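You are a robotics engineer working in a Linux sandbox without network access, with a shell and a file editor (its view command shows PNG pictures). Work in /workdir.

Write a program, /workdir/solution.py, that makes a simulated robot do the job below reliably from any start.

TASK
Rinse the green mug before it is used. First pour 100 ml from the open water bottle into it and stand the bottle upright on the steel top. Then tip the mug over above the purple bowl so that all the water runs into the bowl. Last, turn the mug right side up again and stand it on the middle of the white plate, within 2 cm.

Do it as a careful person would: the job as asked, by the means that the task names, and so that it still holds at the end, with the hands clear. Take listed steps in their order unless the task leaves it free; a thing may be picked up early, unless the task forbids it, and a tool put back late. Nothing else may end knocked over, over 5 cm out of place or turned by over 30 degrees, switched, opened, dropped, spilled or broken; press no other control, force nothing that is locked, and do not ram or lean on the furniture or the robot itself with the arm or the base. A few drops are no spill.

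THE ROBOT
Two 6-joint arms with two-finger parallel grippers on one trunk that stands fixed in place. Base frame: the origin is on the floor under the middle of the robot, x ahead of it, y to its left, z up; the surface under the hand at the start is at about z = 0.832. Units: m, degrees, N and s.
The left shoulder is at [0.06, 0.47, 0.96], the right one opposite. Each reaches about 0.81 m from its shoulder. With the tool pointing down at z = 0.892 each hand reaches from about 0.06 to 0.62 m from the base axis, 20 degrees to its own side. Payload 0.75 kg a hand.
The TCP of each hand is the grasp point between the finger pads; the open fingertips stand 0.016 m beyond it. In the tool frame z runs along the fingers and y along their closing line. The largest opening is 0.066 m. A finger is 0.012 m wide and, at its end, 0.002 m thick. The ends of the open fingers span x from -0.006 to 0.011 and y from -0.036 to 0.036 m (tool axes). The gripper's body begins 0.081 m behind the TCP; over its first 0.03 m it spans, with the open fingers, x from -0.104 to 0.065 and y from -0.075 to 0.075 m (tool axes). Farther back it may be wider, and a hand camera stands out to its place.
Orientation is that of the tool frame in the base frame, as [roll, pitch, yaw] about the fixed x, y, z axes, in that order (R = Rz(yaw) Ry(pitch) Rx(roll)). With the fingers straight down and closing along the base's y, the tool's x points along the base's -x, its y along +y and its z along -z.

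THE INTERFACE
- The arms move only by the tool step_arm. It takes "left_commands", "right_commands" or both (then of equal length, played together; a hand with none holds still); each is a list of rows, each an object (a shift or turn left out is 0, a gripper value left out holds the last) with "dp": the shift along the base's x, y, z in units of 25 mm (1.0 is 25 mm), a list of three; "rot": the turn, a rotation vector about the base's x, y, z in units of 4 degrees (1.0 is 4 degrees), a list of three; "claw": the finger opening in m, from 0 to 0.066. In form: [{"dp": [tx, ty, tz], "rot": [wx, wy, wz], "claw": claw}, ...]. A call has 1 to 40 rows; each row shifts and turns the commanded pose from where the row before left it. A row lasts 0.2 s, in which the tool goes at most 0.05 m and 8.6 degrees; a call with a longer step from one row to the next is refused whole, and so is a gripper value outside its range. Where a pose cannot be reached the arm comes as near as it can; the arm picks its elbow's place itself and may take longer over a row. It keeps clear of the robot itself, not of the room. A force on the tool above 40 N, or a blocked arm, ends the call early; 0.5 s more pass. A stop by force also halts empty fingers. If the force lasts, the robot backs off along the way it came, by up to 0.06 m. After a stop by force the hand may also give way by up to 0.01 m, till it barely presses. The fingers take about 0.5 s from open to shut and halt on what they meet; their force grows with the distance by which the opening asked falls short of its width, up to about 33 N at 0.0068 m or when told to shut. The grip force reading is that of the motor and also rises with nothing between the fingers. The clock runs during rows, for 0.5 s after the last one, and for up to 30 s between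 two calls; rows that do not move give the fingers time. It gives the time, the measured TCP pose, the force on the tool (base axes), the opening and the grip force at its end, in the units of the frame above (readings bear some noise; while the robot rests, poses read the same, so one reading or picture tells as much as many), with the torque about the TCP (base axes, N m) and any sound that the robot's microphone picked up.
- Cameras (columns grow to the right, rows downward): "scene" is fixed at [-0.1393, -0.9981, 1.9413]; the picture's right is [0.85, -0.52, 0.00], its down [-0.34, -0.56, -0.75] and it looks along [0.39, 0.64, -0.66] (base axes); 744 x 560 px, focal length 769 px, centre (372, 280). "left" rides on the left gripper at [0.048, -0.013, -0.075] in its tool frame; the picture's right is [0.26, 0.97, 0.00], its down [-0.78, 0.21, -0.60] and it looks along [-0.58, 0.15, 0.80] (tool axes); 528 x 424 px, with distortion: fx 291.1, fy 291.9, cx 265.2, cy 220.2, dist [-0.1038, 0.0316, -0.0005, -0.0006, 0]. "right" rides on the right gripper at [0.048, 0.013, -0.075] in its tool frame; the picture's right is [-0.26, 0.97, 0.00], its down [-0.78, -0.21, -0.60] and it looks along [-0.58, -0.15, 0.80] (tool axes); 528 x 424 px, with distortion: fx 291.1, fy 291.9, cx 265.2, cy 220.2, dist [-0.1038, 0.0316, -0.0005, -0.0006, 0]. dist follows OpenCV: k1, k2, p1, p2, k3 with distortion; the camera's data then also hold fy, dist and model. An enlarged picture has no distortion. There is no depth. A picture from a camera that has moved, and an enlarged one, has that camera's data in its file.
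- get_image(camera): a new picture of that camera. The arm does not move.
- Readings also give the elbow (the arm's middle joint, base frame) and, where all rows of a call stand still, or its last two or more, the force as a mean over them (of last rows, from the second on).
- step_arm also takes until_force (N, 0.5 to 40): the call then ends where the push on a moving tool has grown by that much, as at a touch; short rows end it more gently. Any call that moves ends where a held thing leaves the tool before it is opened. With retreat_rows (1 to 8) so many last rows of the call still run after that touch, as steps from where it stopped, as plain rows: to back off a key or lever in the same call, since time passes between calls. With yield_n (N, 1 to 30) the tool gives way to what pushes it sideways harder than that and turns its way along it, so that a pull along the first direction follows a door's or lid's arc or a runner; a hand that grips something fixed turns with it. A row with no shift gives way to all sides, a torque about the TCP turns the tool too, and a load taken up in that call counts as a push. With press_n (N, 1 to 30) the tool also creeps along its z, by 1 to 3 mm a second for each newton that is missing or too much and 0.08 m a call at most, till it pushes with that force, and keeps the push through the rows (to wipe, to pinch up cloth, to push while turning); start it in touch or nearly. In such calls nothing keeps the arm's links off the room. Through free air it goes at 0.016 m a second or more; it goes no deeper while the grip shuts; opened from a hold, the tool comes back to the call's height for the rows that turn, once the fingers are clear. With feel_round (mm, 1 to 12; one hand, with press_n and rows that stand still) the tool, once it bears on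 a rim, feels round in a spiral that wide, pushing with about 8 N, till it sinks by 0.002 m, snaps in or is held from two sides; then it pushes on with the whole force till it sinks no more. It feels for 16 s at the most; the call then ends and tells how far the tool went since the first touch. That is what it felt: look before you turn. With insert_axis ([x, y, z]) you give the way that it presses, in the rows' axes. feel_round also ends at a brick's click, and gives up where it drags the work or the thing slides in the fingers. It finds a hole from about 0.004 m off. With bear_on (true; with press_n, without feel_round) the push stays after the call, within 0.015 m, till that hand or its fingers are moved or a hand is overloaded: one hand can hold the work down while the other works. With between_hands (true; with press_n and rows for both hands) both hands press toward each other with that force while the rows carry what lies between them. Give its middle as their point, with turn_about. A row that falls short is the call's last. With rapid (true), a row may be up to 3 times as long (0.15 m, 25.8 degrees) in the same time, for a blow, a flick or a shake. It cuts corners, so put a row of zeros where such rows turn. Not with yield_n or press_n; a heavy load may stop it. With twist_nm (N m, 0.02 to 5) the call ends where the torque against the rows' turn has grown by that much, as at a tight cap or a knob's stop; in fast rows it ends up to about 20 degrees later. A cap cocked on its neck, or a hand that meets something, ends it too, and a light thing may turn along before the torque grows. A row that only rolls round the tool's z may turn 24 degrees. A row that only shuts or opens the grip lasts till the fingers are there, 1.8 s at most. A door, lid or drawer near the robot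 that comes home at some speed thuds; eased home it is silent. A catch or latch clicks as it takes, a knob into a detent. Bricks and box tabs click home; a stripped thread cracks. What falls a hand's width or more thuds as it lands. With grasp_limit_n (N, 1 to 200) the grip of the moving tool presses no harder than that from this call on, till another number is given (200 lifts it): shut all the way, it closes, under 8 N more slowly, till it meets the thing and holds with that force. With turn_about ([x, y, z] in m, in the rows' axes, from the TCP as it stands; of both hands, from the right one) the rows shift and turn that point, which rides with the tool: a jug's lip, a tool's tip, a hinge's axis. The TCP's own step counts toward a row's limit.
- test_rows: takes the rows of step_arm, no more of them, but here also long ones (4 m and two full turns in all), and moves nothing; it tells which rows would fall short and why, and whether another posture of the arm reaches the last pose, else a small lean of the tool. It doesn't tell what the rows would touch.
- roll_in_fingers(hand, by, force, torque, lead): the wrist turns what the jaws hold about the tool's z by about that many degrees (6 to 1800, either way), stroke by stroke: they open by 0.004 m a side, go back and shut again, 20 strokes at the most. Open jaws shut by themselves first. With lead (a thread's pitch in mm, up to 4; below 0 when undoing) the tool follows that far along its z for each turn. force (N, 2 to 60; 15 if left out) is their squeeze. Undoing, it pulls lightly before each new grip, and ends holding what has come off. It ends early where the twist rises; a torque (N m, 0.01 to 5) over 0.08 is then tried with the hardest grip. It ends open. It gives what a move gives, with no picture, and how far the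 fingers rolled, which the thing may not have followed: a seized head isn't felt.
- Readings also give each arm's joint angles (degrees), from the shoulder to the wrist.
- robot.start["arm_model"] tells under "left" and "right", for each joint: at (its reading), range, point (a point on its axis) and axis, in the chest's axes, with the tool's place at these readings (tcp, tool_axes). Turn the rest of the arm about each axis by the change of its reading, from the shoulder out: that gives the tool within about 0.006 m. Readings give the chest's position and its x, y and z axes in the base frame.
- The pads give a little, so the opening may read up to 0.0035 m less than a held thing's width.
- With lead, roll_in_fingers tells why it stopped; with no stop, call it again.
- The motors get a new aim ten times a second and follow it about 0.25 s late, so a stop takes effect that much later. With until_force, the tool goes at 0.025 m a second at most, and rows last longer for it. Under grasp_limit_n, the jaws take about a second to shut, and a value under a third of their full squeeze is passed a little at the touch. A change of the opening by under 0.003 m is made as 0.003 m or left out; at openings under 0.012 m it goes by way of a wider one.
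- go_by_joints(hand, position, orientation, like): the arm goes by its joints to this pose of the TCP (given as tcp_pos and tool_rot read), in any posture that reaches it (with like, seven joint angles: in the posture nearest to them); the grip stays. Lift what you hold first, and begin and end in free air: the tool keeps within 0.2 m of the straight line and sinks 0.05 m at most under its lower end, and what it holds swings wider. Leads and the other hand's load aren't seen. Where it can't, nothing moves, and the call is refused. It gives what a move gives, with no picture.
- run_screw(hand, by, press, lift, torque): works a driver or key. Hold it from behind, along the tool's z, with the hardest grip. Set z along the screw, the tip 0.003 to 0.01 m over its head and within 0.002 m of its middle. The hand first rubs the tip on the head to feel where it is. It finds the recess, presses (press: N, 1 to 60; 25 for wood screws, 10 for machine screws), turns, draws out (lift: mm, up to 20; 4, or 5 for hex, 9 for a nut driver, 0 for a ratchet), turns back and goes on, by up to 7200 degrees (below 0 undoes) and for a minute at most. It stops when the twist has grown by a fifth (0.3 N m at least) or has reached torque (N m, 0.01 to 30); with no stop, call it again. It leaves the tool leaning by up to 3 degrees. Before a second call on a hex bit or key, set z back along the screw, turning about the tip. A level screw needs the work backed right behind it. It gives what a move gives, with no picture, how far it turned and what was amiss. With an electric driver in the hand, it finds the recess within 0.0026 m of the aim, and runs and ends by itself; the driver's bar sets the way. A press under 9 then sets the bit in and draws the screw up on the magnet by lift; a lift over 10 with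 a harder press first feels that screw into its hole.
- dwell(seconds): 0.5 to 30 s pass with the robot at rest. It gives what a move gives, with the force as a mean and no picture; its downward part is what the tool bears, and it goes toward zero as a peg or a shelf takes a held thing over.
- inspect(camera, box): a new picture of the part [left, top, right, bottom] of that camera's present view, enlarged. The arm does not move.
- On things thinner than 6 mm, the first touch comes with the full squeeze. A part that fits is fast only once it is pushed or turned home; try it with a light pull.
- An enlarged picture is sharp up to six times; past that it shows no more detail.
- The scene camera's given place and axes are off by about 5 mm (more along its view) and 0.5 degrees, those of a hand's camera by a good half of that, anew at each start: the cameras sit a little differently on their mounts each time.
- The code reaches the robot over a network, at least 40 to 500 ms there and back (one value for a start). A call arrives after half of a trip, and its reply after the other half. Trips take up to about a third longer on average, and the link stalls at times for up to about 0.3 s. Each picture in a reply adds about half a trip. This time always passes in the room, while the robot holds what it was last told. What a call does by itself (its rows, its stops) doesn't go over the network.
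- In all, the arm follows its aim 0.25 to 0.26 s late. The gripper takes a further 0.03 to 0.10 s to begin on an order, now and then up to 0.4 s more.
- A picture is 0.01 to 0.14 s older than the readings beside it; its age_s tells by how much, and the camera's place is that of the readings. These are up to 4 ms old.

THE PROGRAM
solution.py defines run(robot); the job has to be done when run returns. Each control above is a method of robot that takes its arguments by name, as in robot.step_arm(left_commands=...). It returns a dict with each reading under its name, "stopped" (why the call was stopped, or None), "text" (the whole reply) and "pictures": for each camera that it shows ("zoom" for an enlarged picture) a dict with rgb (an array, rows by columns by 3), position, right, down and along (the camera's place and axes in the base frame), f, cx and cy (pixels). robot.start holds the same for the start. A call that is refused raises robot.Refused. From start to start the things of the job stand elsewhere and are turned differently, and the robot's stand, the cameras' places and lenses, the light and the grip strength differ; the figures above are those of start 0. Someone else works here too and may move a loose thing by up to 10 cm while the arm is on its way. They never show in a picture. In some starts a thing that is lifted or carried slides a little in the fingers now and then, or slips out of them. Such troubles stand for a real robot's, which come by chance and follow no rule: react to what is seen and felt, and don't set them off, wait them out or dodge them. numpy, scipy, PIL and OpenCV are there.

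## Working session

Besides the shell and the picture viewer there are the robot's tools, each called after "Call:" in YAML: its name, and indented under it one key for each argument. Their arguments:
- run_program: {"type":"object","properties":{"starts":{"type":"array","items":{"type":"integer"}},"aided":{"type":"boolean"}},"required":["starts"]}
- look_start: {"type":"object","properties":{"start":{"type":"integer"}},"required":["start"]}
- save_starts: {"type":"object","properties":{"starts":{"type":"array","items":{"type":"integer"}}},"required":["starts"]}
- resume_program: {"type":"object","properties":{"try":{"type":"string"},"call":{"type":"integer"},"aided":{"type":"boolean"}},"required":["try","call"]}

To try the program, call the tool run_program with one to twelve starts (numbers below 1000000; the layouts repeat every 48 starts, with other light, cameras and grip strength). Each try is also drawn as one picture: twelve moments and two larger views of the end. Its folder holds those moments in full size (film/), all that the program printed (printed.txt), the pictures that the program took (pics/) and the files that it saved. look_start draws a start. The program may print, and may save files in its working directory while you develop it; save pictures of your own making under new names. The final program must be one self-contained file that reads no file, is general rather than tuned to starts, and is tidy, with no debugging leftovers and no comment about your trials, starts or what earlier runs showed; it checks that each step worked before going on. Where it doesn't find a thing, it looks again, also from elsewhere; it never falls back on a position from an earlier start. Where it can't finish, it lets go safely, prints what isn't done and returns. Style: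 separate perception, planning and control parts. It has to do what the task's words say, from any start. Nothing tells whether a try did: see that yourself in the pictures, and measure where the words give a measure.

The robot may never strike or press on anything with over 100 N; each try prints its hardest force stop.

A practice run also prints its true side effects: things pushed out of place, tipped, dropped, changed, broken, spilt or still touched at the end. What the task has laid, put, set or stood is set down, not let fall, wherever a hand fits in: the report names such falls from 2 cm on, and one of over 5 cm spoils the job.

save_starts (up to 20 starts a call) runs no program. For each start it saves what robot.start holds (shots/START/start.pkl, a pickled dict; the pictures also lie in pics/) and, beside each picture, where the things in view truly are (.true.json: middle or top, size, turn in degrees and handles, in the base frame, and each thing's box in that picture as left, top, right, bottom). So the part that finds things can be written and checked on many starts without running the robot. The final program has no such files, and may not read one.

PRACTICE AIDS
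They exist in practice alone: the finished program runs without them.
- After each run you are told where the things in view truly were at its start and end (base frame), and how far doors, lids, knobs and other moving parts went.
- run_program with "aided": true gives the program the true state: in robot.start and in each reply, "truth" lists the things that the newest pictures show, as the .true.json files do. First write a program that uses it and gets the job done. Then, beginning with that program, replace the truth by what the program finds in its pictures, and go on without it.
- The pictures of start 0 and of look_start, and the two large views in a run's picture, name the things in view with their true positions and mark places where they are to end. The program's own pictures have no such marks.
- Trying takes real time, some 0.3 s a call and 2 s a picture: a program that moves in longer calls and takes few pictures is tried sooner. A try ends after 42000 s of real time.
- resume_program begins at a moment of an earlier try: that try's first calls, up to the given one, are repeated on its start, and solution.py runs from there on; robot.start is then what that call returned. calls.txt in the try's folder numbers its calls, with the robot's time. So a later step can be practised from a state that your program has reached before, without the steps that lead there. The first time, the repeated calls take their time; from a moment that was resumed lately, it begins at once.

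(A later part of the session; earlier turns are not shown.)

```bash
cd /workdir; cat src/e_find.py src/f_kin.py
```

```text
# ======================================================================================
# Perception: finding things
# ======================================================================================

def lattice(low, high, step):
    axes = [np.arange(a, b + 1e-9, c) for a, b, c in zip(low, high, np.broadcast_to(step, 3))]
    return np.stack(np.meshgrid(*axes, indexing="ij"), axis=-1).reshape(-1, 3)


def contrast_scores(view, contrasts, places, R, stride=1):
    """For each place, how well all of these contrasts show in the picture (1 at best)."""
    towards = (view.camera.p - places) @ R
    towards = unit(towards * [1, 1, 0] + 1e-9)
    frames = np.stack([towards, np.cross(UP, towards), np.broadcast_to(UP, towards.shape)], axis=1) @ R.T
    scores = []
    for contrast in contrasts:
        image = getattr(view, contrast.image)
        inner = view.project(places[:, None] + contrast.inner[::stride] @ frames)
        shown, outside = view.shows(inner), np.median(image[::4, ::4])
        if contrast.outer is not None:
            outer = view.project(places[:, None] + contrast.outer[::stride] @ frames)
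            shown, outside = shown & view.shows(outer), view.sample(image, outer)
        fall = (view.sample(image, inner) - outside) / contrast.strength
        merit = 0.9 * np.clip(fall, -1, 1) + 0.033 * np.clip(fall, -3, 3)
        scores.append(np.sum(merit * shown, axis=1) / np.maximum(shown.sum(axis=1), 0.7 * shown.shape[1]))
    return np.exp(np.mean(np.log(np.maximum(scores, 0.01)), axis=0))


def candidates(view, shape, places, R=np.eye(3), count=8, least=0.25):
    """The likeliest distinct poses of a thing among these places, best first."""
    uv = view.project(places + R[:, 2] * shape.height)
    margin = 0.3 * view.size * (shape.radius > 0.1)
    places = places[np.all((uv > -margin) & (uv < view.size + margin), axis=1)]
    if len(places) == 0:
        return []
    looks = shape.contrasts()
    places = np.concatenate([places[np.argsort(-contrast_scores(view, look, places, R, stride=3))[:1200]] for look in looks])
    scores, found = np.max([contrast_scores(view, look, places, R) for look in looks], axis=0), []
    while len(found) < count and scores.max() > least:
        best = places[np.argmax(scores)]
        found.append(Pose(R, best))
        found[-1].score = scores.max()  #DBG
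        scores = np.where(np.linalg.norm(places - best, axis=1) < 0.05, 0.0, scores)
    return found


def refine(view, shape, pose, shift, turn, pivot=None):
    """Fit a thing's pose to its edges. `shift` and `turn` are the leeway along and about its axes."""
    pivot = pose(shape.height * UP) if pivot is None else pivot

    def pose_at(x):
        return pose.turned(pose.R @ x[3:], pivot).shifted(pose.R @ x[:3])

    def edges_at(x):
        return shape.edges(view, pose_at(x))

    scale = view.pixels_per_metre(pose(shape.height * UP))
    widest = np.clip(1.6 * shape.grid[0] * scale, 4.0, 60.0)
    sigma = [*np.broadcast_to(shift, 3), *(turn if np.ndim(turn) else (turn, turn, 6.0))]
    fit = fit_edges(view, edges_at, np.zeros(6), sigma, np.geomspace(widest, 3.0, 5), noise=max(0.6, 0.00025 * scale))
    return Fit(pose_at(fit.value), fit.support, fit.spread)


def at_height(view, shape, pose, z):
    """The pose slid along the line of sight until the thing's foot is at this height."""
    ray = pose(shape.height * UP) - view.camera.p
    return pose.shifted(ray * (z - pose.p[2]) / ray[2])


FINGER_CORNERS = np.array([[0.0157, 0.0124, -0.015], [0.0094, 0.0002, 0.0148],     # outward of the pad's face
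                           [-0.0007, 0.0, 0.0147], [-0.0074, 0.0, -0.020]])


def finger_hulls(width):
    """Points in the tool frame whose hulls cover what the two fingers hide."""
    outline = np.array([[0.0125, -0.002, 0.018], [-0.003, -0.002, 0.018], [0.0125, 0.004, 0.018], [0.029, 0.030, -0.05],
                        [0.021, -0.002, -0.03], [-0.016, -0.002, -0.05], [-0.016, 0.03, -0.05]])
    return [(outline + [0, width / 2, 0]) * [1, side, 1] for side in (-1, 1)]


def mount_error(view, width):
    """How far a hand's camera sits from its given place, judged by the fingers in its picture.

    `view` is in the tool frame.
    """
    def edges_at(error):
        edges = []
        for side in (-1, 1):
            corners = (FINGER_CORNERS + [0, width / 2, 0]) * [1, side, 1] - error
            for a, b, shares, outward in ((1, 0, np.linspace(0.12, 1, 16), [0, 0, 1]), (1, 2, np.linspace(0.2, 0.8, 5), [0, -side, 0]),
                                          (2, 3, np.linspace(0.1, 1, 16), [0, -side, 0])):
                line = corners[a] + shares[:, None] * (corners[b] - corners[a])
                edges.append(Edge(line, line + 0.002 * np.array(outward), view.dark, 0.35))
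        return edges

    fit = fit_edges(view, edges_at, np.zeros(3), [0.0025] * 3, (20, 12, 6, 3), noise=0.8)
    print("mount", fit.value * 1e3, fit.support)  #DBG
    return fit.value if fit.support > 0.5 else np.zeros(3)


def handle_yaw(view, mug):
    """The mug's pose turned so that its x lies along the handle, seen from above; or None."""
    turns = np.arange(0.0, 360.0, 2.0)
    line = Mug.handle[1:5]

    def greenness(side):
        points = np.stack([mug((line + [0, side, 0]) @ rot_z(turn).T) for turn in turns])
        uv = view.project(points)
        return np.where(view.shows(uv), np.clip(view.sample(view.green, uv) / 0.4, 0.0, 1.3), 0.0).mean(axis=1)

    scores = (greenness(-0.003) + greenness(0.003) - greenness(-0.012) - greenness(0.012)) / 2
    print("    handle score", scores.max().round(2))  #DBG
    return Pose(mug.R @ rot_z(turns[np.argmax(scores)]), mug.p) if scores.max() > 0.35 else None


def bottle_from_aside(view, expected, reach):
    """Where the bottle stands, by the bearing and the width of its ring in an undistorted picture
    taken from about the ring's height; or None."""
    yellow = (view.yellow > np.median(view.yellow) + 0.4).astype(np.uint8)
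    _, labels, stats, _ = cv2.connectedComponentsWithStats(cv2.morphologyEx(yellow, cv2.MORPH_OPEN, np.ones((3, 3))))
    ahead = azimuth_of(expected.p - view.camera.p)
    for label in 1 + np.argsort(-stats[1:, cv2.CC_STAT_AREA])[:6]:
        pixels = np.argwhere(labels == label)[:, ::-1] + 0.5
        rays = np.column_stack([(pixels - view.centre) / view.focal, np.ones(len(pixels))]) @ view.camera.R.T @ rot_z(ahead)
        right, left = np.percentile(np.degrees(np.arctan2(rays[:, 1], rays[:, 0])), [0.2, 99.8])
        distance = Bottle.ring_radius / np.sin(np.radians(max(left - right, 0.5) / 2))
        rise = np.median(rays[:, 2] / np.hypot(rays[:, 0], rays[:, 1])) * (distance - 0.8 * Bottle.ring_radius)
        guess = Pose(p=view.camera.p + distance * heading(ahead + (left + right) / 2) + rise * UP - Bottle.ring)
        if np.linalg.norm(guess.p - expected.p) < reach + 0.03:
            fit = refine(view, Bottle, guess, 0.01, 4.0)
            print("  aside", guess.p, fit.value(Bottle.ring) - Bottle.ring, round(fit.support, 2))  #DBG
            place = fit.value(Bottle.ring) - Bottle.ring
            if fit.support > 0.42 and np.linalg.norm(place - expected.p) < reach:
                return Pose(p=place)
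    return None


def levelled(pose, pivot):
    """The pose of a standing thing, its seeming tilt taken for an error in the hand's orientation."""
    upright = pose.turned(np.degrees(np.cross(pose.axis, UP)), pivot)
    return standing(upright.p, upright.yaw, upright.p[2])


def held_mug(view, tool, in_hand):
    """The mug's pose in the tool frame, allowing for it to have slid between the pads; or None."""
    pinch, mug = tool.p, tool @ in_hand
    fits = [refine(view, MugRim, mug.shifted(-slide * mug.axis), (0.002, 0.002, 0.004), 2.5, pivot=pinch)
            for slide in (0.0, -0.008, 0.008, 0.016, 0.024, 0.032)]
    best = max(fits, key=lambda fit: fit.support - 0.006 * fit.value.gap(mug)[1])
    print("  held", [round(f.support, 2) for f in fits], round(best.support, 2), to_rotvec(mug.R.T @ best.value.R).round(1), (1e3 * (mug.inverse()(pinch) - best.value.inverse()(pinch))).round(1))  #DBG
    draw(view, MugRim.edges(view, best.value), "held")  #DBG
    return tool.inverse() @ best.value if best.support > 0.4 else None


LABEL_HEIGHTS = np.arange(0.040, 0.122, 0.0005)


def label_pattern(view, bottle):
    """The level edges of the green print on a bottle at this pose, unrolled; a row for each height."""
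    near = azimuth_of(bottle.inverse()(view.camera.p)) + np.linspace(-48.0, 48.0, 64)
    uv = view.project(bottle(np.stack([circle(Bottle.radius, height, near) for height in LABEL_HEIGHTS])))
    edges = np.gradient(cv2.GaussianBlur(view.sample(view.green, uv), (0, 0), 1.5), axis=0) * view.shows(uv)
    return np.tanh(edges / 0.03)


def label_drop(first, now):
    """How far the pattern `now` lies below the pattern `first`; or None if they do not match."""
    def correlation(a, b):
        return cv2.matchTemplate(np.pad(a, ((8, 90), (8, 8))).astype(np.float32), b.astype(np.float32), cv2.TM_CCORR)

    ones = np.ones_like(first)
    match = correlation(first, now) / np.sqrt(np.maximum(correlation(first ** 2, ones) * correlation(ones, now ** 2), 1.0))
    row = np.argmax(match.max(axis=1))
    print("  label", (row - 8) / 2, round(float(match.max()), 2), round(float(match[abs(np.arange(99) - row) > 6].max()), 2))  #DBG
    return (row - 8) * (LABEL_HEIGHTS[1] - LABEL_HEIGHTS[0]) if match.max() > 0.35 else None


class WaterGauge:
    """Finds the water's edge on the mug's far wall, where a blue tint ends that a first picture lacks."""
    HEIGHTS = np.arange(-0.002, 0.075, 0.00025)

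    def __init__(self, view, mug):
        far = azimuth_of(mug.inverse()(view.camera.p)) + np.linspace(140.0, 220.0, 60)
        self.wall = mug(np.stack([circle(Mug.inner_radius(height), height, far) for height in self.HEIGHTS]))
        self.first = self.tint(view)

    def tint(self, view):
        return view.sample(view.blue, view.project(self.wall))

    def millilitres(self, view):
        """What the mug holds, or None if no new edge shows."""
        profile = np.median(self.tint(view) - self.first, axis=1)
        means = np.convolve(profile, np.full(12, 1 / 12), "valid")          # over 3 mm
        below, above = means[:-20], means[20:]                              # 2 mm are left between
        best = int(np.argmax(below - above))
        step = below[best] - above[best]
        shares = np.clip((profile[best + 8:best + 24] - above[best]) / max(step, 1e-6), 0.0, 1.0)
        level = np.interp(best + 7.5 + shares.sum(), np.arange(len(profile)), self.HEIGHTS)
        self.step, self.level = step, level  #DBG
        return Mug.millilitres(level) if step > 0.035 and level > Mug.floor_height - 0.002 else None


# ======================================================================================
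# Planning: kinematics and clearance
# ======================================================================================

FINGERTIP = np.array([0.004, 0.0, 0.015])        # midway between the fingers' ends, in the tool frame


class Trouble(Exception):
    """A step did not work out."""


class Linkage:
    """Kinematics and rough body of one arm."""
    UPPER_ARM, FOREARM, HAND, ELBOW_OFFSET = 0.3059, 0.300, 0.1997, 11.31
    LOW = np.array([-175.0, -104.0, 2.0, -175.0, -105.0, -175.0])
    HIGH = np.array([175.0, 70.0, 178.0, 175.0, 126.0, 175.0])

    def __init__(self, side):
        self.sign = 1.0 if side == "right" else -1.0
        self.shoulder = np.array([0.06, -0.47 * self.sign, 0.96])
        self.camera = np.array([0.048, 0.013 * self.sign, -0.075])
        self.longest_lever = 0.58 if side == "right" else 0.69     # at which the shoulder raises bottle or mug
        self.spare_reach = 0.025 if side == "right" else 0.014
        self.outstretched = 0.56 if side == "right" else 0.51      # span at which friction under load nears a force stop
        self.hand_balls = np.array(                                # x, y, z, radius in the tool frame
            [[0.003, side * 0.034, 0.008, 0.008] for side in (-1, 1)]
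            + [[0.004, side * 0.040, -0.018, 0.013] for side in (-1, 1)]
            + [[0.000, side * 0.045, -0.055, 0.021] for side in (-1, 1)]
            + [[0.000, y, -0.100, 0.022] for y in (-0.056, -0.02, 0.02, 0.056)]
            + [[0.047, 0.013 * self.sign, -0.090, 0.022], [-0.082, 0.0, -0.112, 0.031], [-0.045, 0.0, -0.12, 0.02],
               [0.0, 0.0, -0.135, 0.036], [0.0, 0.0, -0.17, 0.036]])

    def chain(self, q):
        """Elbow, wrist and tool pose at these joint angles."""
        base = rot_z(self.sign * q[0])
        elbow = self.shoulder + base @ rot_y(q[1] + self.ELBOW_OFFSET)[:, 2] * self.UPPER_ARM
        forearm = base @ rot_y(q[1] + q[2])
        wrist = elbow + forearm[:, 2] * self.FOREARM
        R = forearm @ rot_z(self.sign * q[3]) @ rot_y(q[4]) @ rot_z(self.sign * q[5])
        return elbow, wrist, Pose(R, wrist + self.HAND * R[:, 2])

    def tool(self, q):
        return self.chain(q)[2]

    def span(self, tool):
        """Distance from shoulder to wrist at this tool pose."""
        return np.linalg.norm(tool.p - self.HAND * tool.axis - self.shoulder)

    def postures(self, tool):
        """The two joint vectors that give this tool pose, whatever their limits; none if too far."""
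        reach = tool.p - self.HAND * tool.axis - self.shoulder
        span, a, b = np.linalg.norm(reach), self.UPPER_ARM, self.FOREARM
        if not 0.05 < span < a + b - 1e-4:
            return []
        azimuth = azimuth_of(reach)
        lean = np.degrees(np.arccos(reach[2] / span) - np.arccos((a * a + span * span - b * b) / (2 * a * span)))
        bend = 180.0 - np.degrees(np.arccos((a * a + b * b - span * span) / (2 * a * b)))
        M = (rot_z(azimuth) @ rot_y(lean + bend)).T @ tool.R
        return [np.array([self.sign * azimuth, lean - self.ELBOW_OFFSET, bend + self.ELBOW_OFFSET,
                          self.sign * azimuth_of(flip * M[:, 2]), flip * np.degrees(np.arccos(np.clip(M[2, 2], -1, 1))),
                          self.sign * azimuth_of(flip * M[2, :] * [-1, 1, 0])]) for flip in (1, -1)]

    def span_at(self, q):
        return (self.UPPER_ARM + self.FOREARM) * np.cos(np.radians(q[2] - self.ELBOW_OFFSET) / 2)

    def slack(self, q):
        """Degrees left to the nearest joint limit; an ample spare reach counts as ten."""
        reach = (0.603 - self.span_at(q)) / self.spare_reach * 10.0
        return min(np.min(q - self.LOW), np.min(self.HIGH - q), reach, 160.0 - q[2])

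    def lever(self, q):
        """How far from the shoulder the weight of arm and load acts."""
        _, wrist, tool = self.chain(q)
        return level_distance(self.shoulder, wrist + 0.35 * (tool.p - wrist))

    def track(self, start, tools):
        """Joint vectors that follow these tool poses from `start` on, or None where they can't."""
        path = [start]
        for tool in tools:
            options = [path[-1] + wrap(q - path[-1]) for q in self.postures(tool)]
            q = min(options, key=lambda q: np.abs(q - path[-1]).sum(), default=None)
            if q is None or self.slack(q) < min(0.0, self.slack(start)) - 0.5 or np.abs(q - path[-1]).max() > 40.0:
                return None
            path.append(q)
        return path[1:]

    def balls(self, q):
        """The arm as balls: rows of x, y, z, radius."""
        elbow, wrist, tool = self.chain(q)
        links = np.concatenate([np.linspace(self.shoulder, elbow, 5)[2:], np.linspace(elbow, wrist, 7)[1:]])
        return np.concatenate([np.column_stack([links, np.full(len(links), 0.04)]), placed(self.hand_balls, tool)])


def placed(balls, pose):
    return np.column_stack([pose(balls[:, :3]), balls[:, 3]])


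def lathe(profile):
    """Balls that line a round thing, from rows of (radius, height)."""
    points = np.concatenate([circle(radius - 0.006, height, np.arange(0.0, 360.0, 45.0)) for radius, height in profile])
    return np.column_stack([points, np.full(len(points), 0.007)])


BODIES = {Mug: lathe([(0.037, 0.007), (0.038, 0.05), (0.039, 0.088)]),
          Bottle: lathe([(0.032, 0.007), (0.032, 0.07), (0.032, 0.135), (0.023, 0.16), (0.015, 0.185), (0.015, 0.206)])}

POSTS = {Mug: [(0.0, 0.0, 0.039, 0.095), (0.06, 0.0, 0.018, 0.085)],      # upright cylinders: x, y, radius, height
         Bottle: [(0.0, 0.0, 0.032, 0.16), (0.0, 0.0, 0.02, 0.213)],
         Plate: [(x, y, 0.015, 0.025) for x, y, _ in circle(0.12, 0.0, np.arange(0.0, 360.0, 15.0))],
         Bowl: [(0.0, 0.0, 0.1, 0.04)] + [(x, y, 0.016, 0.095) for x, y, _ in circle(0.11, 0.0, np.arange(0.0, 360.0, 12.0))],
         Lid: [(0.0, 0.0, 0.016, 0.013)]}


class Room:
    """What a moving arm has to keep clear of."""
    WALL_X = 0.89
    TAP = np.array([0.76, -0.72, 0.16, 1.19])                      # x, y, radius, z of its top

    def __init__(self, things, other_arm=None):
        self.things, self.other_arm = things, other_arm
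        self.posts = np.array([self.TAP] + [[*pose([x, y, 0.0])[:2], radius, pose.p[2] + height] for shape, pose in things.items()
                                            for x, y, radius, height in POSTS[shape]])

    @property
    def front_x(self):
        """From here on the top is surely flat: far enough from the robot, or behind where things stand."""
        return min([0.28] + [pose.p[0] - min(shape.radius, 0.11) + 0.03 for shape, pose in self.things.items()])

    def having(self, shape, pose):
        return Room({**self.things, shape: pose}, self.other_arm)

    def without(self, *shapes):
        return Room({shape: pose for shape, pose in self.things.items() if shape not in shapes}, self.other_arm)

    def vacancy(self, place):
        """Level distance from this place to the nearest thing's outline."""
        return min(level_distance(place, pose.p) - shape.radius for shape, pose in self.things.items())

    def clearance(self, balls, with_top=True, with_wall=True):
        points, radii = balls[:, :3], balls[:, 3]
        aside = np.linalg.norm(points[:, None, :2] - self.posts[:, :2], axis=2) - self.posts[:, 2]
        above = points[:, None, 2] - self.posts[:, 3]
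        outside = np.hypot(np.maximum(aside, 0), np.maximum(above, 0)) + np.minimum(np.maximum(aside, above), 0)
        gaps = [outside.min(axis=1)]
        if with_wall:
            gaps.append(self.WALL_X - points[:, 0])
        if with_top:
            gaps.append(points[:, 2] - TOP_Z)
        if self.other_arm is not None:
            apart = np.linalg.norm(points[:, None] - self.other_arm[:, :3], axis=2) - self.other_arm[:, 3]
            gaps.append(apart.min(axis=1) - 0.02)
        return float(np.min(np.array(gaps) - radii))


def glide(*poses, step=0.02, turn=6.0):
    """Closely spaced poses along straight lines through these; the first is left out."""
    path = []
    for a, b in zip(poses, poses[1:]):
        distance, angle = a.gap(b)
        count = int(np.ceil(max(distance / step, angle / turn, 1e-6)))
        path += [a.toward(b, k / count) for k in range(1, count + 1)]
    return path


def joint_line(*postures, step=6.0):
    path = []
    for a, b in zip(postures, postures[1:]):
        path += list(np.linspace(a, b, int(np.max(np.abs(b - a) / step)) + 2)[1:])
    return path


def in_stairs(linkage, start, path):
    """The path with shoulder and elbow taking turns wherever they would work against each other in
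    an outstretched arm, as their friction would add up to a force stop. The raising joint goes first."""
    stairs, climbing = [start], False
    for before, q in zip([start, *path], [*path, None]):
        opposed = (q is not None and np.prod((q - before)[1:3]) < 0.0
                   and max(linkage.span_at(q), linkage.span_at(before)) > linkage.outstretched)
        if climbing and (not opposed or abs(before[2] - stairs[-1][2]) > 12.0):
            corner = (stairs[-1] + before) / 2
            rise = np.abs(before - stairs[-1])[1:3] / 2
            corner += [0.0, -rise[0], -rise[1], 0.0, rise.sum() * np.cos(np.radians(corner[3])), 0.0]
            stairs += joint_line(stairs[-1], corner, before, step=np.array([2.0, 2.0, 3.0, 6.0, 6.0, 7.0]))
        climbing = opposed
        if q is not None and not opposed:
            stairs.append(q)
    return stairs[1:]


def free_route(linkage, room, start, goal, margin=0.04):
    """Postures between which an empty arm swings from `start` to `goal`, or None."""
    def raised(q, by):
        return q - [0.0, by, 0.3 * by, 0.0, 0.0, 0.0]

    gaps = [room.clearance(linkage.balls(q)) for q in (start, goal)]
    needed = min(margin, min(gaps) - 0.005)
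    detours = [[raised(start, by), raised(goal, by), goal] for by in (12.0, 25.0, 40.0)]
    for route in [[goal], *detours] if gaps[0] > 0.015 else [*detours, [goal]]:
        if all(linkage.slack(q) > -0.5 + min(0.0, linkage.slack(start)) and room.clearance(linkage.balls(q)) > needed
               for q in joint_line(start, *route)):
            return route
    return None


def pointing(azimuth, pitch, camera_above):
    """Tool orientation with the fingers towards `azimuth`, `pitch` below level, closing level."""
    return rot_z(azimuth) @ rot_y(90.0 + pitch) @ rot_z(180.0 if camera_above else 0.0)


def gazing(linkage, target, azimuth, elevation, distance, above_fingers=0.0):
    """Tool pose whose camera sees `target` between the fingertips, or some degrees above them."""
    R = pointing(azimuth, elevation - 26.0 + above_fingers, camera_above=True)
    sight = R @ rot_y(above_fingers) @ unit(FINGERTIP - linkage.camera)
    return Pose(R, target - distance * sight - R @ linkage.camera)
```

```bash
cd /workdir; cat src/g_plan.py
```

```text
# ======================================================================================
# Planning: the moves of the job
# ======================================================================================

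Trial = namedtuple("Trial", "ease postures")
Trial.__doc__ = """How much room a path leaves to joint limits and things (1: ample), and its postures."""
IMPOSSIBLE = Trial(-1.0, None)

PINCH_DEPTH = 0.056                              # how far the fingers reach down the mug's wall
BOTTLE_GRIP_HEIGHT, BOTTLE_LIFT = 0.102, 0.07
BOTTLE_APPROACH = ((0.15, 0.19), (0.07, 0.212), (0.0, 0.228), (0.0, BOTTLE_GRIP_HEIGHT))   # short of the axis, height
POUR_TILTS = np.arange(0.0, 111.0, 10.0)
TIP_TILTS = np.arange(0.0, 151.0, 10.0)
LEANING, BRIMMING = 3, 6                         # indices: a safe tilt, and that at which 100 ml reach the lip
MOST_OFF = 0.085                                 # how far from the bowl's middle the water may start to run
PLATE_SIDE = 0.032                               # how far off the plate's middle a mug still stands flat


def try_path(linkage, room, tools, start=None, load=None):
    """Try a path through these tool poses, from `start` or else from the better posture.

    `load` is what the hand holds, as balls in the tool frame.
    """
    tools = [tools[0]] + glide(*tools, step=0.035, turn=11.0)
    best = IMPOSSIBLE
    for first in linkage.postures(tools[0]) if start is None else [start]:
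        path = linkage.track(first, tools) if start is not None or linkage.slack(first) > 0 else None
        if path is None:
            continue
        gap = min(room.clearance(linkage.balls(q)) for q in path)
        ease = min(gap / 0.028, min(map(linkage.slack, path)) / 10.0, min(abs(q[4]) for q in path) / 15.0)
        if load is not None:
            ease = min(ease, min(room.clearance(placed(load, tool), with_top=False) for tool in tools) / 0.028,
                       (linkage.longest_lever - max(map(linkage.lever, path))) / 0.05)
        best = max(best, Trial(ease, path), key=lambda trial: trial.ease)
    return best


def first_good(options, what, ample=0.95, least=0.3):
    """The plan of the first of these (ease, plan) pairs with ample room, else the roomiest that will do."""
    best = (least, None)
    for option in options:
        best = max(best, option, key=lambda pair: pair[0])
        if best[0] >= ample:
            break
    print("    plan", what, round(best[0], 2))  #DBG
    if best[1] is None:
        raise Trouble(f"found no way to {what}")
    return best[1]


def bearing(linkage, place):
    return azimuth_of(place - linkage.shoulder)


def lifted_clear(room, tool, balls, gap):
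    """The tool pose raised until these balls, given in its frame, clear everything by `gap`."""
    for _ in range(40):
        if room.clearance(placed(balls, tool)) >= gap:
            break
        tool = tool.shifted(0.005 * UP)
    return tool


def vacant_shift(room, place, radius):
    """The least level shift that takes a round thing at this place clear of the others."""
    shifts = lattice([-0.1, -0.1, 0.0], [0.1, 0.1, 0.0], 0.01)
    return min((shift for shift in shifts if room.vacancy(place + shift) > radius + 0.012
                and shift[0] > min(-0.001, room.front_x + radius - place[0])), key=np.linalg.norm, default=np.zeros(3))


def load_of(shape, in_hand):
    return placed(BODIES[shape], in_hand)


def gaze_options(linkage, room, target, elevation, distance, turns, above_fingers=0.0):
    for turn in turns:
        tool = gazing(linkage, target, bearing(linkage, target) + turn, elevation, distance, above_fingers)
        trial = try_path(linkage, room, [tool])
        yield min(trial.ease, (0.592 - linkage.span(tool)) / 0.02), trial.postures and trial.postures[0]


def lookout_options(linkage, room, target):
    """Postures, higher than any of the things, from which a hand's camera surveys the top."""
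    for elevation, distance in ((72.0, 0.46), (60.0, 0.50)):
        yield from gaze_options(linkage, room, target, elevation, distance, (0.0, 25.0, -25.0), above_fingers=6.0)


def overhead_options(linkage, room):
    """Postures from which a hand's camera looks down on the mug, as steeply as the arm reaches."""
    for elevation in (76.0, 64.0, 52.0):
        yield from gaze_options(linkage, room, room.things[Mug](0.09 * UP), elevation, 0.27, (35.0, 60.0, 20.0, -35.0, 0.0), 9.0)


def wall_grasps(linkage, mug):
    """Tool poses, in the mug's frame, that pinch its wall from above, clear of the handle.
    Those on the shoulder's side come first."""
    for offset in (0.0, 35.0, -35.0, 70.0, -70.0):
        angle = wrap(bearing(linkage, mug.p) + 180.0 + offset - mug.yaw)
        for camera_side in (90.0, -90.0) if abs(angle) >= 55.0 else ():
            R = pointing(angle + camera_side, 90.0, camera_above=True)
            yield Pose(R, circle(0.0365, Mug.height - PINCH_DEPTH, angle) - R @ FINGERTIP)


def reaching(linkage, tool, pivot, span=0.588):
    """The tool pose, leant about `pivot` towards the shoulder as far as the arm's length demands."""
    for _ in range(110):
        if linkage.span(tool) <= span:
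            break
        tool = tool.turned(0.5 * heading(bearing(linkage, pivot) - 90.0), pivot)
    return tool


def drawn_in(linkage, tool):
    """The tool pose, leant so that the arm is bent enough to swing freely."""
    return reaching(linkage, tool, tool(FINGERTIP), span=0.565)


def holding(linkage, mug, grasp):
    """Tool pose that holds the mug at this pose; far out, the mug has to lean on the edge of its foot."""
    return reaching(linkage, mug @ grasp, mug.p - Mug.foot_radius * heading(bearing(linkage, mug.p)))


def way_off_mug(linkage, mug, in_hand):
    """Tool poses that draw the open fingers out of the mug and go on to where all of it shows."""
    tool = mug @ in_hand.inverse()
    above, aside = tool @ Pose(p=[0.0, 0.0, -PINCH_DEPTH - 0.022]), tool @ Pose(p=[0.045, 0.0, -PINCH_DEPTH - 0.075])
    return [reaching(linkage, above, above(FINGERTIP)), drawn_in(linkage, aside)]


def mug_approach(linkage, mug, grasp):
    tool = mug @ grasp
    return [*way_off_mug(linkage, mug, grasp.inverse())[::-1], reaching(linkage, tool, tool(-0.013 * UP))]


def mug_leaving(linkage, mug, grasp):
    return [holding(linkage, mug, grasp), *way_off_mug(linkage, mug, grasp.inverse())]


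def lean_ease(tool):
    return (tool.tilt - 135.0) / 36.0


def sweep(linkage, tool, goal):
    """Tool poses on to `goal` that turn the downward hand the way round which its wrist allows."""
    start, end = (bearing(linkage, pose.p) + (pose.yaw - bearing(linkage, pose.p)) % 360.0 for pose in (tool, goal))
    path = []
    for share in (0.25, 0.5, 0.75):
        pose = tool.toward(goal.turned((start - end) * UP, goal.p), share)
        path.append(reaching(linkage, pose.turned(share * (end - start) * UP, pose.p), pose.p))
    return path + [goal]


def carry_path(linkage, mug, grasp, goal, height):
    """Tool poses that carry the mug, its foot at least at this height, from its pose to the tool pose `goal`."""
    raised = holding(linkage, standing(mug.p, mug.yaw, max(mug.p[2], height)), grasp)
    return [raised, *sweep(linkage, raised, goal)]


def mug_take_options(linkage, room, mug):
    """Ways to take the mug: first posture and grasp."""
    for grasp in wall_grasps(linkage, mug):
        tools = mug_approach(linkage, mug, grasp)
        trial = try_path(linkage, room.without(Mug), tools)
        yield min(trial.ease, lean_ease(tools[-1])), trial.postures and (trial.postures[0], grasp)


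def mug_move_options(linkage, room, mug, goal):
    """Ways to take the mug and stand it at `goal`: first posture, grasp and lift."""
    for grasp in wall_grasps(linkage, goal):
        for lift in (0.065, 0.135):
            hover = holding(linkage, goal.shifted(lift * UP), grasp)
            leaving = mug_leaving(linkage, goal, grasp)
            tools = mug_approach(linkage, mug, grasp) + carry_path(linkage, mug, grasp, hover, TOP_Z + lift) + leaving
            trial = try_path(linkage, room.without(Mug), tools, load=load_of(Mug, grasp.inverse()))
            yield min(trial.ease, lean_ease(tools[2]), lean_ease(leaving[0])), trial.postures and (trial.postures[0], grasp, lift)


def tip_postures(linkage, room, base, lip, load):
    """Postures that tilt the load in the arm's plane, each as low over the bowl as the rest of the way
    allows. Above the posture `base` only the shoulder lowers it, below that only the elbow."""
    lip_heights = room.things[Bowl].p[2] + Bowl.height + np.interp(TIP_TILTS, [0.0, 40.0, 60.0], [0.135, 0.11, 0.03])
    path, rise = [], -8.0
    for tilt, lip_height in zip(TIP_TILTS[::-1], lip_heights[::-1]):
        for rise in np.arange(rise, 45.1, 0.5):
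            shoulder, elbow = max(rise, 0.0), 2.0 * max(-rise, 0.0)
            q = base + [0.0, -shoulder, elbow, 0.0, shoulder - elbow - tilt, 0.0]
            tool = linkage.tool(q)
            balls = np.concatenate([linkage.balls(q), placed(load, tool)])
            if tool(lip)[2] > lip_height and room.clearance(balls, with_wall=False) > 0.025:
                break
        path.insert(0, q)
    return path


def tip_path(linkage, room, grasp):
    """Postures that turn the held mug over towards the shoulder, the pinched side going up and the
    foot clear of the wall; also how far from the bowl's middle the water starts to run."""
    lip = grasp.inverse()(circle(Mug.radius, Mug.height, azimuth_of(grasp.p) + 180.0))
    load, middle = load_of(Mug, grasp.inverse()), room.things[Bowl]((Bowl.height + 0.035) * UP)
    ahead = bearing(linkage, middle)
    upright, brimming = (pointing(ahead, 90.0 - tilt, camera_above=True) @ rot_z(90.0 * np.sign(lip[1]))
                         for tilt in TIP_TILTS[[0, BRIMMING]])
    wrist = middle - 0.025 * heading(ahead) - brimming @ (lip + linkage.HAND * UP) - linkage.shoulder
    for span in min(np.linalg.norm(wrist), 0.596) - np.arange(0.0, 0.1, 0.004):
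        reach = np.sqrt(span ** 2 - wrist[2] ** 2) * heading(ahead) + (wrist[2] - linkage.HAND) * UP
        path = tip_postures(linkage, room, linkage.postures(Pose(upright, linkage.shoulder + reach))[0], lip, load)
        if max(placed(load, linkage.tool(q))[:, 0].max() for q in path) < Room.WALL_X - 0.028:
            break
    return path, np.linalg.norm(linkage.tool(path[BRIMMING])(lip) - middle)


def tip_options(linkage, room, before, grasp, start=None):
    """The way on from the tool poses `before` to where the held mug can be tipped over the bowl."""
    room = room.without(Mug)
    tipping, off = tip_path(linkage, room, grasp)
    first = drawn_in(linkage, linkage.tool(tipping[0]))
    way = carry_path(linkage, before[-1] @ grasp.inverse(), grasp, first, TOP_Z + Bowl.height + 0.04)
    trial = try_path(linkage, room, before + way, start, load_of(Mug, grasp.inverse()))
    yield min(trial.ease, (MOST_OFF + 0.01 - off) / 0.03), trial.postures and (trial.postures[0], way)


def set_down_options(linkage, room, start, grasp, place, height):
    """Ways to bring the held mug, level at first, to `height` over this place, and to leave it there."""
    room, tool, load = room.without(Mug), linkage.tool(start), load_of(Mug, grasp.inverse())
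    held = tool @ grasp.inverse()
    for turn in (0.0, 25.0, -25.0, 60.0, -60.0, 120.0, -120.0):
        mug = standing(place, bearing(linkage, place) + 180.0 + turn - azimuth_of(grasp.p), place[2])
        high, hover = (holding(linkage, mug.shifted(rise * UP), grasp) for rise in (max(held.p[2] - place[2], height), height))
        way, leaving = [*sweep(linkage, tool, high), hover], mug_leaving(linkage, mug, grasp)
        trial = try_path(linkage, room, [tool, *way], start, load)
        if trial.postures:
            ease = min(trial.ease, try_path(linkage, room, [hover, *leaving], trial.postures[-1]).ease, lean_ease(leaving[0]))
            yield ease, (way, mug.yaw)


def bottle_grasp(azimuth, short=0.0, height=BOTTLE_GRIP_HEIGHT):
    return Pose(pointing(azimuth, 0.0, camera_above=False), height * UP - short * heading(azimuth))


def bottle_approach(bottle, azimuth):
    """Tool poses that come up to the bottle's neck and slide down over its shoulder to the grasp."""
    return [standing(bottle.p, z=bottle.p[2]) @ bottle_grasp(azimuth, *stage) for stage in BOTTLE_APPROACH]


def way_off_bottle(bottle, in_hand):
    """Tool poses that draw the open fingers off the bottle and to where its neck shows."""
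    tool = bottle @ in_hand.inverse()
    return [tool.shifted(-0.03 * tool.axis + 0.01 * UP), bottle_approach(bottle, bottle.yaw)[0]]


def pour_pose(mug, ahead, tilt, lip_height):
    """Pose of the bottle as it leans to the left of `ahead`, its mouth nearing the mug's middle."""
    towards = heading(ahead + 90.0)
    R = from_rotvec(-tilt * heading(ahead)) @ rot_z(ahead)
    short = 0.012 + 0.13 * max(0.0, 1.0 - tilt / 50.0)
    return Pose(R, mug.p - short * towards + lip_height * UP - R @ [0.0, Bottle.mouth_radius, Bottle.height])


def lip_heights(linkage, room, ahead):
    """For each of the pouring tilts, how high the bottle's lip has to be for all to stay clear.

    The hand keeps its height while the water runs: an outstretched arm rises only by jerks."""
    grasp, mug = bottle_grasp(0.0), room.things[Mug]
    balls = np.concatenate([linkage.hand_balls, load_of(Bottle, grasp.inverse())])
    heights = []
    for tilt in POUR_TILTS:
        lowest = Mug.height + 0.028 + (Bottle.height - BOTTLE_GRIP_HEIGHT) * max(np.cos(np.radians(tilt)), -0.05)
        tool = pour_pose(mug, ahead, tilt, lowest) @ grasp
        gap = np.interp(tilt, [40.0, 60.0], [0.045, 0.028])
        rise = max(lifted_clear(room.without(Mug), tool, balls, gap).p[2], lifted_clear(room, tool, balls, 0.018).p[2])
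        heights.append(lowest + rise - tool.p[2])
    return np.maximum.accumulate(heights[::-1])[::-1]


Pour = namedtuple("Pour", "ahead lip_heights")


def pour_options(linkage, room, before=(), start=None):
    """Ways to go on from the tool poses `before` and pour from the held bottle into the mug."""
    room, mug, grasp = room.without(Bottle), room.things[Mug], bottle_grasp(0.0)
    for turn in (-10.0, -25.0, 5.0, -40.0, 20.0):
        ahead = bearing(linkage, mug.p) + turn
        pour = Pour(ahead, lip_heights(linkage, room, ahead))
        tools = [pour_pose(mug, ahead, *pair) @ grasp for pair in zip(POUR_TILTS, pour.lip_heights)]
        trial = try_path(linkage, room.without(Mug), [*before, *tools], start, load_of(Bottle, grasp.inverse()))
        yield trial.ease, trial.postures and (trial.postures[0], pour)


def bottle_options(linkage, room):
    """Ways to take the bottle so that it can be poured: first posture and azimuth of the fingers."""
    bottle = room.things[Bottle]
    for turn in (30.0, 45.0, 60.0, 75.0, 90.0, 105.0, 15.0, 0.0, -30.0, -60.0):
        azimuth = bearing(linkage, bottle.p) + turn
        tools = bottle_approach(bottle, azimuth)
        tools.append(tools[-1].shifted(BOTTLE_LIFT * UP))
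        if try_path(linkage, room.without(Bottle), tools).ease > 0.3:
            ease, plan = max(pour_options(linkage, room, tools), key=lambda pair: pair[0])
            yield ease, plan and (plan[0], azimuth)


def watch_options(linkage, room):
    """Postures from which a hand's camera sees into the mug while it is filled."""
    rim = room.things[Mug](Mug.height * UP)
    return gaze_options(linkage, room, rim, 60.0, 0.29, (35.0, 25.0, 50.0, -30.0, 65.0, -50.0), above_fingers=-15.0)


def witness_options(linkage, room, target):
    """Postures from which a free hand's camera sees the other hand bring the mug to `target`."""
    for elevation, distance in ((58.0, 0.42), (48.0, 0.50), (42.0, 0.60)):
        yield from gaze_options(linkage, room, target, elevation, distance, (0.0, 20.0, -20.0), above_fingers=-12.0)


def rinse_options(linkage, room, mug):
    """Ways to take the filled mug so that it can be emptied: first posture and grasp."""
    for take_ease, take in mug_take_options(linkage, room, mug):
        if take_ease > 0.3:
            for ease, plan in tip_options(linkage, room, mug_approach(linkage, mug, take[1]), take[1]):
                yield min(ease, take_ease), plan and (plan[0], take[1])


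def best_ease(options, enough=0.95):
    best = -1.0
    for ease, _ in options:
        best = max(best, ease)
        if best >= enough:
            break
    return best


def filling_ease(left, right, room, mug):
    """How well the mug can be filled, watched and taken up again at this pose, in the left arm's room."""
    room = room.having(Mug, mug)
    steps = (pour_options(right, Room(room.things)), watch_options(left, room), mug_take_options(left, room, mug))
    if any(best_ease(options, 0.3) < 0.3 for options in steps):
        return -1.0
    return best_ease(bottle_options(right, Room(room.things)))


def free_places(left, right, room):
    """Places on the top between the things, the handiest first, each with the gap round the mug there."""
    mug, others = room.things[Mug], room.without(Mug)
    centres = np.array([pose.p for pose in room.things.values()])
    places = lattice([room.front_x + Mug.radius, centres[:, 1].min(), TOP_Z], [*centres[:, :2].max(axis=0), TOP_Z], 0.015)
    gaps = np.array([others.vacancy(place) - Mug.radius for place in places])

    def distances(point):
        return np.linalg.norm((places - point)[:, :2], axis=1)

    cost = (0.3 * distances(mug.p) + 3.0 * np.maximum(0.06 - gaps, 0.0)
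            + 5.0 * np.maximum(distances(right.shoulder) - 0.66, 0.0) + 2.0 * np.maximum(distances(left.shoulder) - 0.61, 0.0)
            + 2.0 * np.maximum(0.24 - distances(room.things[Bottle].p), 0.0))
    cost[gaps < 0.04] = np.inf
    for _ in range(8):
        if np.isinf(cost.min()):
            return
        best = np.argmin(cost)
        cost[distances(places[best]) < 0.04] = np.inf
        yield places[best], gaps[best]


def filling_options(left, right, room):
    """Poses at which the mug can be filled. Where the plate takes up all that both arms
    reach with a load, the side of the plate's well has to serve."""
    plate = room.things[Plate].p
    on_plate = [(plate + circle(PLATE_SIDE, Plate.well_height, bearing(right, plate) + turn), 0.04) for turn in (180.0, 120.0)]
    for place, gap in [*free_places(left, right, room), *on_plate]:
        for turn in (75.0, -75.0):
            goal = standing(place, bearing(left, place) + 180.0 + turn, place[2])
            ease = min(best_ease(mug_move_options(left, room, room.things[Mug], goal)), gap / 0.05)
            if ease > 0.3:
                yield min(ease, filling_ease(left, right, room, goal)), goal
                break
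```

```bash
cd /workdir; cat src/h_arm.py src/i_work.py
```

```text
# ======================================================================================
# Control: arms and cameras
# ======================================================================================

class Blocked(Trouble):
    """A move was stopped by a force or a lost hold."""


class Lost(Trouble):
    """A thing is not, or no longer, where it was expected."""


class Arm:
    """One arm. Its joints are soft and stick, so commands are made to lead the wanted pose."""
    MOST_LEAD = np.array([2.0, 3.8, 2.5, 3.0, 3.0, 3.0])           # degrees, joint by joint
    OPEN = 0.066

    def __init__(self, robot, side):
        self.robot, self.side, self.linkage = robot, side, Linkage(side)
        self.lost_load = False
        self.read(robot.start)
        self.command, self.lead, self.direction = self.pose, np.zeros(6), np.zeros(6)
        self.home, self.camera = self.joints, Camera(robot, self)

    def read(self, reply):
        reading = {key[len(self.side) + 1:]: value for key, value in reply.items() if key.startswith(self.side)}
        self.pose = Pose(Rotation.from_euler("xyz", reading["tool_rot"], degrees=True).as_matrix(), reading["tcp_pos"])
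        self.width, self.force = reading["width"], np.array(reading["ft_force"])
        self.joints = self.nearest_posture(self.pose, np.delete(reading["joint angles"], 2))
        self.stopped, self.time = reply.get("stopped"), reply["time_s"]
        self.lost_load |= "left the tool" in (self.stopped or "")

    def nearest_posture(self, tool, near):
        options = [near + wrap(q - near) for q in self.linkage.postures(tool)]
        return next((q for q in options if np.abs(q - near).max() < 8.0), near)

    def balls(self):
        return self.linkage.balls(self.joints)

    def stiction(self, q):
        """Degrees that each joint trails its command by, in the direction it last moved."""
        return np.array([0.15, 2.3 * max(self.linkage.lever(q), 0.25), 0.4, 0.2, 0.2, 0.2]) * self.direction

    def note_stop(self):
        """After a stop the robot's command is the measured pose, and the shoulder sags against its friction."""
        self.command, self.lead, self.direction = self.pose, np.zeros(6), np.eye(6)[1]

    def rest(self, seconds):
        self.read(self.robot.dwell(seconds=seconds))

    def send(self, commands):
        """Play commanded tool poses, one to a row."""
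        for first in range(0, len(commands), 40):
            batch = commands[first:first + 40]
            rows = [{"dp": ((b.p - a.p) / 0.025).tolist(), "rot": (to_rotvec(b.R @ a.R.T) / 4.0).tolist()}
                    for a, b in zip([self.command] + batch, batch)]
            self.read(self.robot.step_arm(**{self.side + "_commands": rows}))
            if np.linalg.norm(self.force) > 27: print("    force", self.side, self.force, self.joints.round(), round(self.linkage.span_at(self.joints), 3), self.direction[1:3], self.time)  #DBG
            if self.stopped:
                self.note_stop()
                return
            self.command = batch[-1]
        self.lead = self.nearest_posture(self.command, self.joints + self.lead) - self.joints

    def trace(self, path):
        """Lead the joints through these closely spaced postures. In an outstretched arm, whichever of
        shoulder and elbow rests is eased towards the way of the other."""
        commands, before = [self.command], self.joints
        sag = np.clip(self.lead, -self.MOST_LEAD, self.MOST_LEAD) - self.stiction(before)
        for q in joint_line(self.joints, *in_stairs(self.linkage, self.joints, path), step=10.0):
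            moving = np.abs(q - before) > 0.06
            self.direction, before = np.where(moving, np.sign(q - before), self.direction), np.where(moving, q, before)
            if moving[1] != moving[2] and self.linkage.span_at(q) > self.linkage.outstretched:
                self.direction[1:3] = self.direction[1 if moving[1] else 2] * np.where(moving[1:3], 1.0, 0.4)
            commands.append(self.linkage.tool(q + sag + self.stiction(q)))
        self.send(glide(*commands, step=0.045, turn=8.0))
        if self.stopped:
            raise Blocked(f"the {self.side} arm was stopped: {self.stopped}")

    def follow(self, tools):
        """Lead the tool through these closely spaced poses."""
        path = self.linkage.track(self.joints, tools)
        if path is None:
            raise Trouble(f"the {self.side} arm cannot follow its path")
        self.trace(path)

    def move(self, *tools, step=0.02, turn=6.0):
        self.follow(glide(self.pose, *tools, step=step, turn=turn))

    def retreat(self, tools):
        """Go through these poses for as far as the joints allow."""
        path = glide(self.pose, *tools, step=0.012)
        while path and self.linkage.track(self.joints, path) is None:
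            path.pop()
        if path:
            self.follow(path)

    def settle(self, tool, within=0.002, tries=4):
        """Work off what the joints' friction has left of the way to this pose."""
        for _ in range(tries):
            distance, angle = self.pose.gap(tool)
            if distance < within and angle < 1.5:
                break
            self.move(tool, step=0.01)
        print("    settled", self.side, np.round((self.pose.p - tool.p) * 1e3, 1), round(self.pose.gap(tool)[1], 1), _, "lead", self.lead.round(1))  #DBG

    def swing(self, route):
        """Go by the joints through these postures; a leg that is refused is gone in halves."""
        for goal in route:
            tool, start = self.linkage.tool(goal), self.joints
            try:
                self.read(self.robot.go_by_joints(hand=self.side, position=tool.p.tolist(), orientation=euler_of(tool.R),
                                                  like=np.insert(goal, 2, 0.0).tolist()))
            except self.robot.Refused as refusal:
                print("    refused", refusal)  #DBG
                if np.abs(goal - start).max() < 15.0:
                    raise Trouble(f"the {self.side} arm cannot swing there: {refusal}") from refusal
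                self.swing([(start + goal) / 2, goal])
                continue
            self.direction = np.sign(np.round(goal - start))
            self.command, self.lead = tool, goal - self.joints
            if self.stopped:
                self.note_stop()
                raise Blocked(f"the {self.side} arm was stopped: {self.stopped}")

    def grip(self, width, force=200.0, rows=1):
        """Bring the fingers to this opening, in so many steps."""
        steps = [{"claw": float(np.clip(step, 0.0, self.OPEN))} for step in np.linspace(self.width, width, rows + 1)[1:]]
        self.read(self.robot.step_arm(**{self.side + "_commands": steps + [{}, {}]}, grasp_limit_n=force))
        self.lost_load = False

    def lower_to_touch(self, goal):
        """Lower the tool until it is held up, which should be at about this pose. Tells whether it was.

        The force reading includes the joints' friction. So only its part across the arm counts, which
        the shoulder feels, and that is compared with the first, free part of the way down."""
        top, free = self.pose.p[2], []
        trace = []  #DBG
        for _ in range(35):
            self.move(Pose(goal.R, [*goal.p[:2], self.pose.p[2] - (0.004 if free else 0.007)]), step=0.005)
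            along = unit(self.linkage.chain(self.joints)[1] - self.linkage.shoulder)
            height, force = self.pose.p[2] - goal.p[2], self.force @ unit(UP - along[2] * along)
            trace.append("%.0f/%.1f(%.0f)" % (height * 1e3, force, self.force @ along))  #DBG
            if force > (np.median(free) + np.interp(height, [0.0, 0.025], [3.0, 6.0]) if free else 11.0):
                print("    touch", self.side, round((top - goal.p[2]) * 1e3), *trace, "end", ((self.pose.p - goal.p) * 1e3).round(1))  #DBG
                return True
            if height < -0.045:
                break
            if self.pose.p[2] < top - 0.007:
                free.append(force)
        print("    touch none", *trace)  #DBG
        return False


class Camera:
    """The scene camera, or the camera on an arm's hand."""

    def __init__(self, robot, arm=None):
        self.robot, self.arm, self.name = robot, arm, arm.side if arm else "scene"
        self.first = View(robot.start["pictures"][self.name], arm.pose.inverse() if arm else Pose())
        self.mount_error = mount_error(self.first, arm.width) if arm else None

    def view(self, picture):
        if self.arm is None:
            return View(picture)
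        tool = self.arm.pose
        return View(picture, Pose(p=tool.R @ self.mount_error), [tool(hull) for hull in finger_hulls(self.arm.width)])

    def look(self):
        return self.view(self.robot.get_image(camera=self.name)["pictures"][self.name])

    def look_closely(self, centre, radius):
        """An enlarged picture of the ball with this centre and radius."""
        local = self.arm.pose.inverse()(centre) if self.arm else centre
        size = self.first.size
        half = np.clip(radius * self.first.pixels_per_metre(local), size[1] / 12, size[1] / 2) * size / size[1]
        middle = np.clip(self.first.project(local), half, size - half)
        box = np.concatenate([middle - half, middle + half]).round().astype(int).tolist()
        return self.view(self.robot.inspect(camera=self.name, box=box)["pictures"]["zoom"])

    def sight(self, shape, places, R=np.eye(3)):
        """The thing's pose as this camera sees it among these places, or None.

        The scene camera is too far off to tell heights; it takes that of the places."""
        leeway = (0.02, 4.0 if self.arm else shape.lean)
        view = self.look()
        guesses = [(refine(view, shape, guess, *leeway).support * (shape.radius > 0.03) - 0.1 * min(rank, 2), guess)
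                   for rank, guess in enumerate(candidates(view, shape, places, R))]
        for merit, guess in sorted(guesses, key=lambda pair: -pair[0])[:3]:
            close = self.look_closely(guess(0.9 * shape.height * UP), shape.view_radius)
            fit = refine(close, shape, guess, *leeway)
            print("  sight", self.name, shape.name, [g is guess for _, g in guesses].index(True), round(guess.score, 2), round(merit, 2), "fit", fit.value.p, round(fit.value.tilt, 1), round(fit.support, 2), (fit.spread[:3].max() * 1e3).round(1))  #DBG
            draw(close, shape.edges(close, fit.value), shape.name)  #DBG
            if fit.support > shape.least_support:
                return fit.value if self.arm else at_height(close, shape, fit.value, guess.p[2])
        return None

    def sight_near(self, shape, pose, reach):
        """Look for a thing around this pose; a hand's camera may also see it too high or too low."""
        spread = np.array([reach, reach, 0.03 if self.arm else 0.0])
        return self.sight(shape, pose.p + lattice(-spread, spread, shape.grid), pose.R)


# ======================================================================================
# Control: the workplace
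# ======================================================================================

class Workplace:
    """The arms, the scene camera, and where the things were last seen."""
    AREA = ([0.17, -0.58, TOP_Z], [0.88, 0.55, TOP_Z])
    LOOKOUTS = {Mug: (("left", 0.34, 0.27), ("left", 0.40, 0.05), ("left", 0.55, 0.25), ("right", 0.50, -0.10)),
                Plate: (("right", 0.42, -0.03), ("left", 0.42, 0.05)),
                Bowl: (("left", 0.62, 0.22), ("left", 0.60, 0.05), ("right", 0.62, -0.05)),
                Bottle: (("right", 0.36, -0.30), ("right", 0.40, -0.15), ("right", 0.40, -0.42))}

    def __init__(self, robot):
        self.left, self.right = Arm(robot, "left"), Arm(robot, "right")
        self.scene = Camera(robot)
        self.things = {}
        self.watched = None                      # the thing that the right hand's camera is set on

    def room(self, arm):
        return Room(dict(self.things), (self.right if arm is self.left else self.left).balls())

    def go_to(self, arm, posture):
        route = free_route(arm.linkage, self.room(arm), arm.joints, posture)
        if route is None:
            raise Trouble(f"the {arm.side} arm has no free way")
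        if arm is self.right:
            self.watched = None
        arm.swing(route)

    def go_home(self, arm):
        if np.abs(arm.joints - arm.home).max() > 3.0:
            self.go_to(arm, arm.home)

    def survey(self, needed):
        """Find the things that are still needed; the others only have to be kept clear of."""
        for shape in (Bottle, Mug, Plate, Bowl):
            if shape in needed:
                self.find(shape)
            else:
                self.refresh(shape)
        self.find_lid()

    def find(self, shape):
        """Search with the scene camera, then with the hands' cameras from high above."""
        places = lattice(*self.AREA, shape.grid)
        pose = self.scene.sight(shape, places)
        for side, x, y in self.LOOKOUTS[shape]:
            if pose is None:
                pose = self.look_out(getattr(self, side), shape, np.array([x, y, TOP_Z]), places)
        if pose is None:
            raise Trouble(f"the {shape.name} was not found")
        self.things[shape] = standing(pose.p)

    def look_out(self, arm, shape, target, places):
        try:
            self.go_to(arm, first_good(lookout_options(arm.linkage, self.room(arm), target), "look around"))
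        except Trouble:
            return None
        pose = arm.camera.sight(shape, np.concatenate([places + rise * UP for rise in (-0.018, 0.0, 0.018)]))
        pose = levelled(pose, arm.pose.p) if pose else self.scene.sight(shape, places)
        self.go_home(arm)
        return pose

    def find_lid(self):
        """The bottle's lid only has to be kept clear of; it may be missing or hidden."""
        view, places = self.scene.look(), lattice(*self.AREA, Lid.grid)
        ring = view.project(self.things[Bottle](Bottle.ring))
        found = candidates(view, Lid, places[np.linalg.norm(view.project(places) - ring, axis=1) > 22.0], least=0.55)
        if found:
            self.things[Lid] = found[0]

    def refresh(self, *shapes):
        """Note where these things are now, as far as the scene camera sees them."""
        for shape in shapes:
            known = self.things[shape]
            seen = self.scene.sight_near(shape, known, 0.13)
            if seen:
                self.things[shape] = standing(seen.p, known.yaw, known.p[2])

    def watch(self, shape):
        """Bring the right hand's camera to where it sees this thing and what is held over it."""
        try:
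            options = witness_options(self.right.linkage, self.room(self.right), self.things[shape]((shape.height + 0.04) * UP))
            self.go_to(self.right, first_good(options, f"look at the {shape.name}"))
        except Trouble as trouble:
            print(f"The right hand cannot help: {trouble}")
            return False
        self.watched = shape
        return True

    def cameras_on(self, shape):
        """Cameras that may see this thing, the handiest first."""
        if self.watched is shape:
            yield self.right.camera
        yield self.scene
        if self.watch(shape):
            yield self.right.camera
            yield self.scene

    def mug_from(self, shape, mug):
        """Where the mug, which is at about this pose, lies from the middle of that thing's foot.

        One camera has to see both, so that its errors cancel."""
        for camera in self.cameras_on(shape):
            known = self.things[shape]
            seen = camera.sight_near(shape, known, 0.15)
            seen_mug = seen and camera.sight_near(MugBody, Pose(seen.R @ mug.R, mug.p), 0.08)
            if seen and camera is self.scene:
                seen = self.things[shape] = standing(seen.p)
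            if seen_mug:
                return seen.inverse()(seen_mug.p)
        raise Lost(f"the mug and the {shape.name} do not show together")
```

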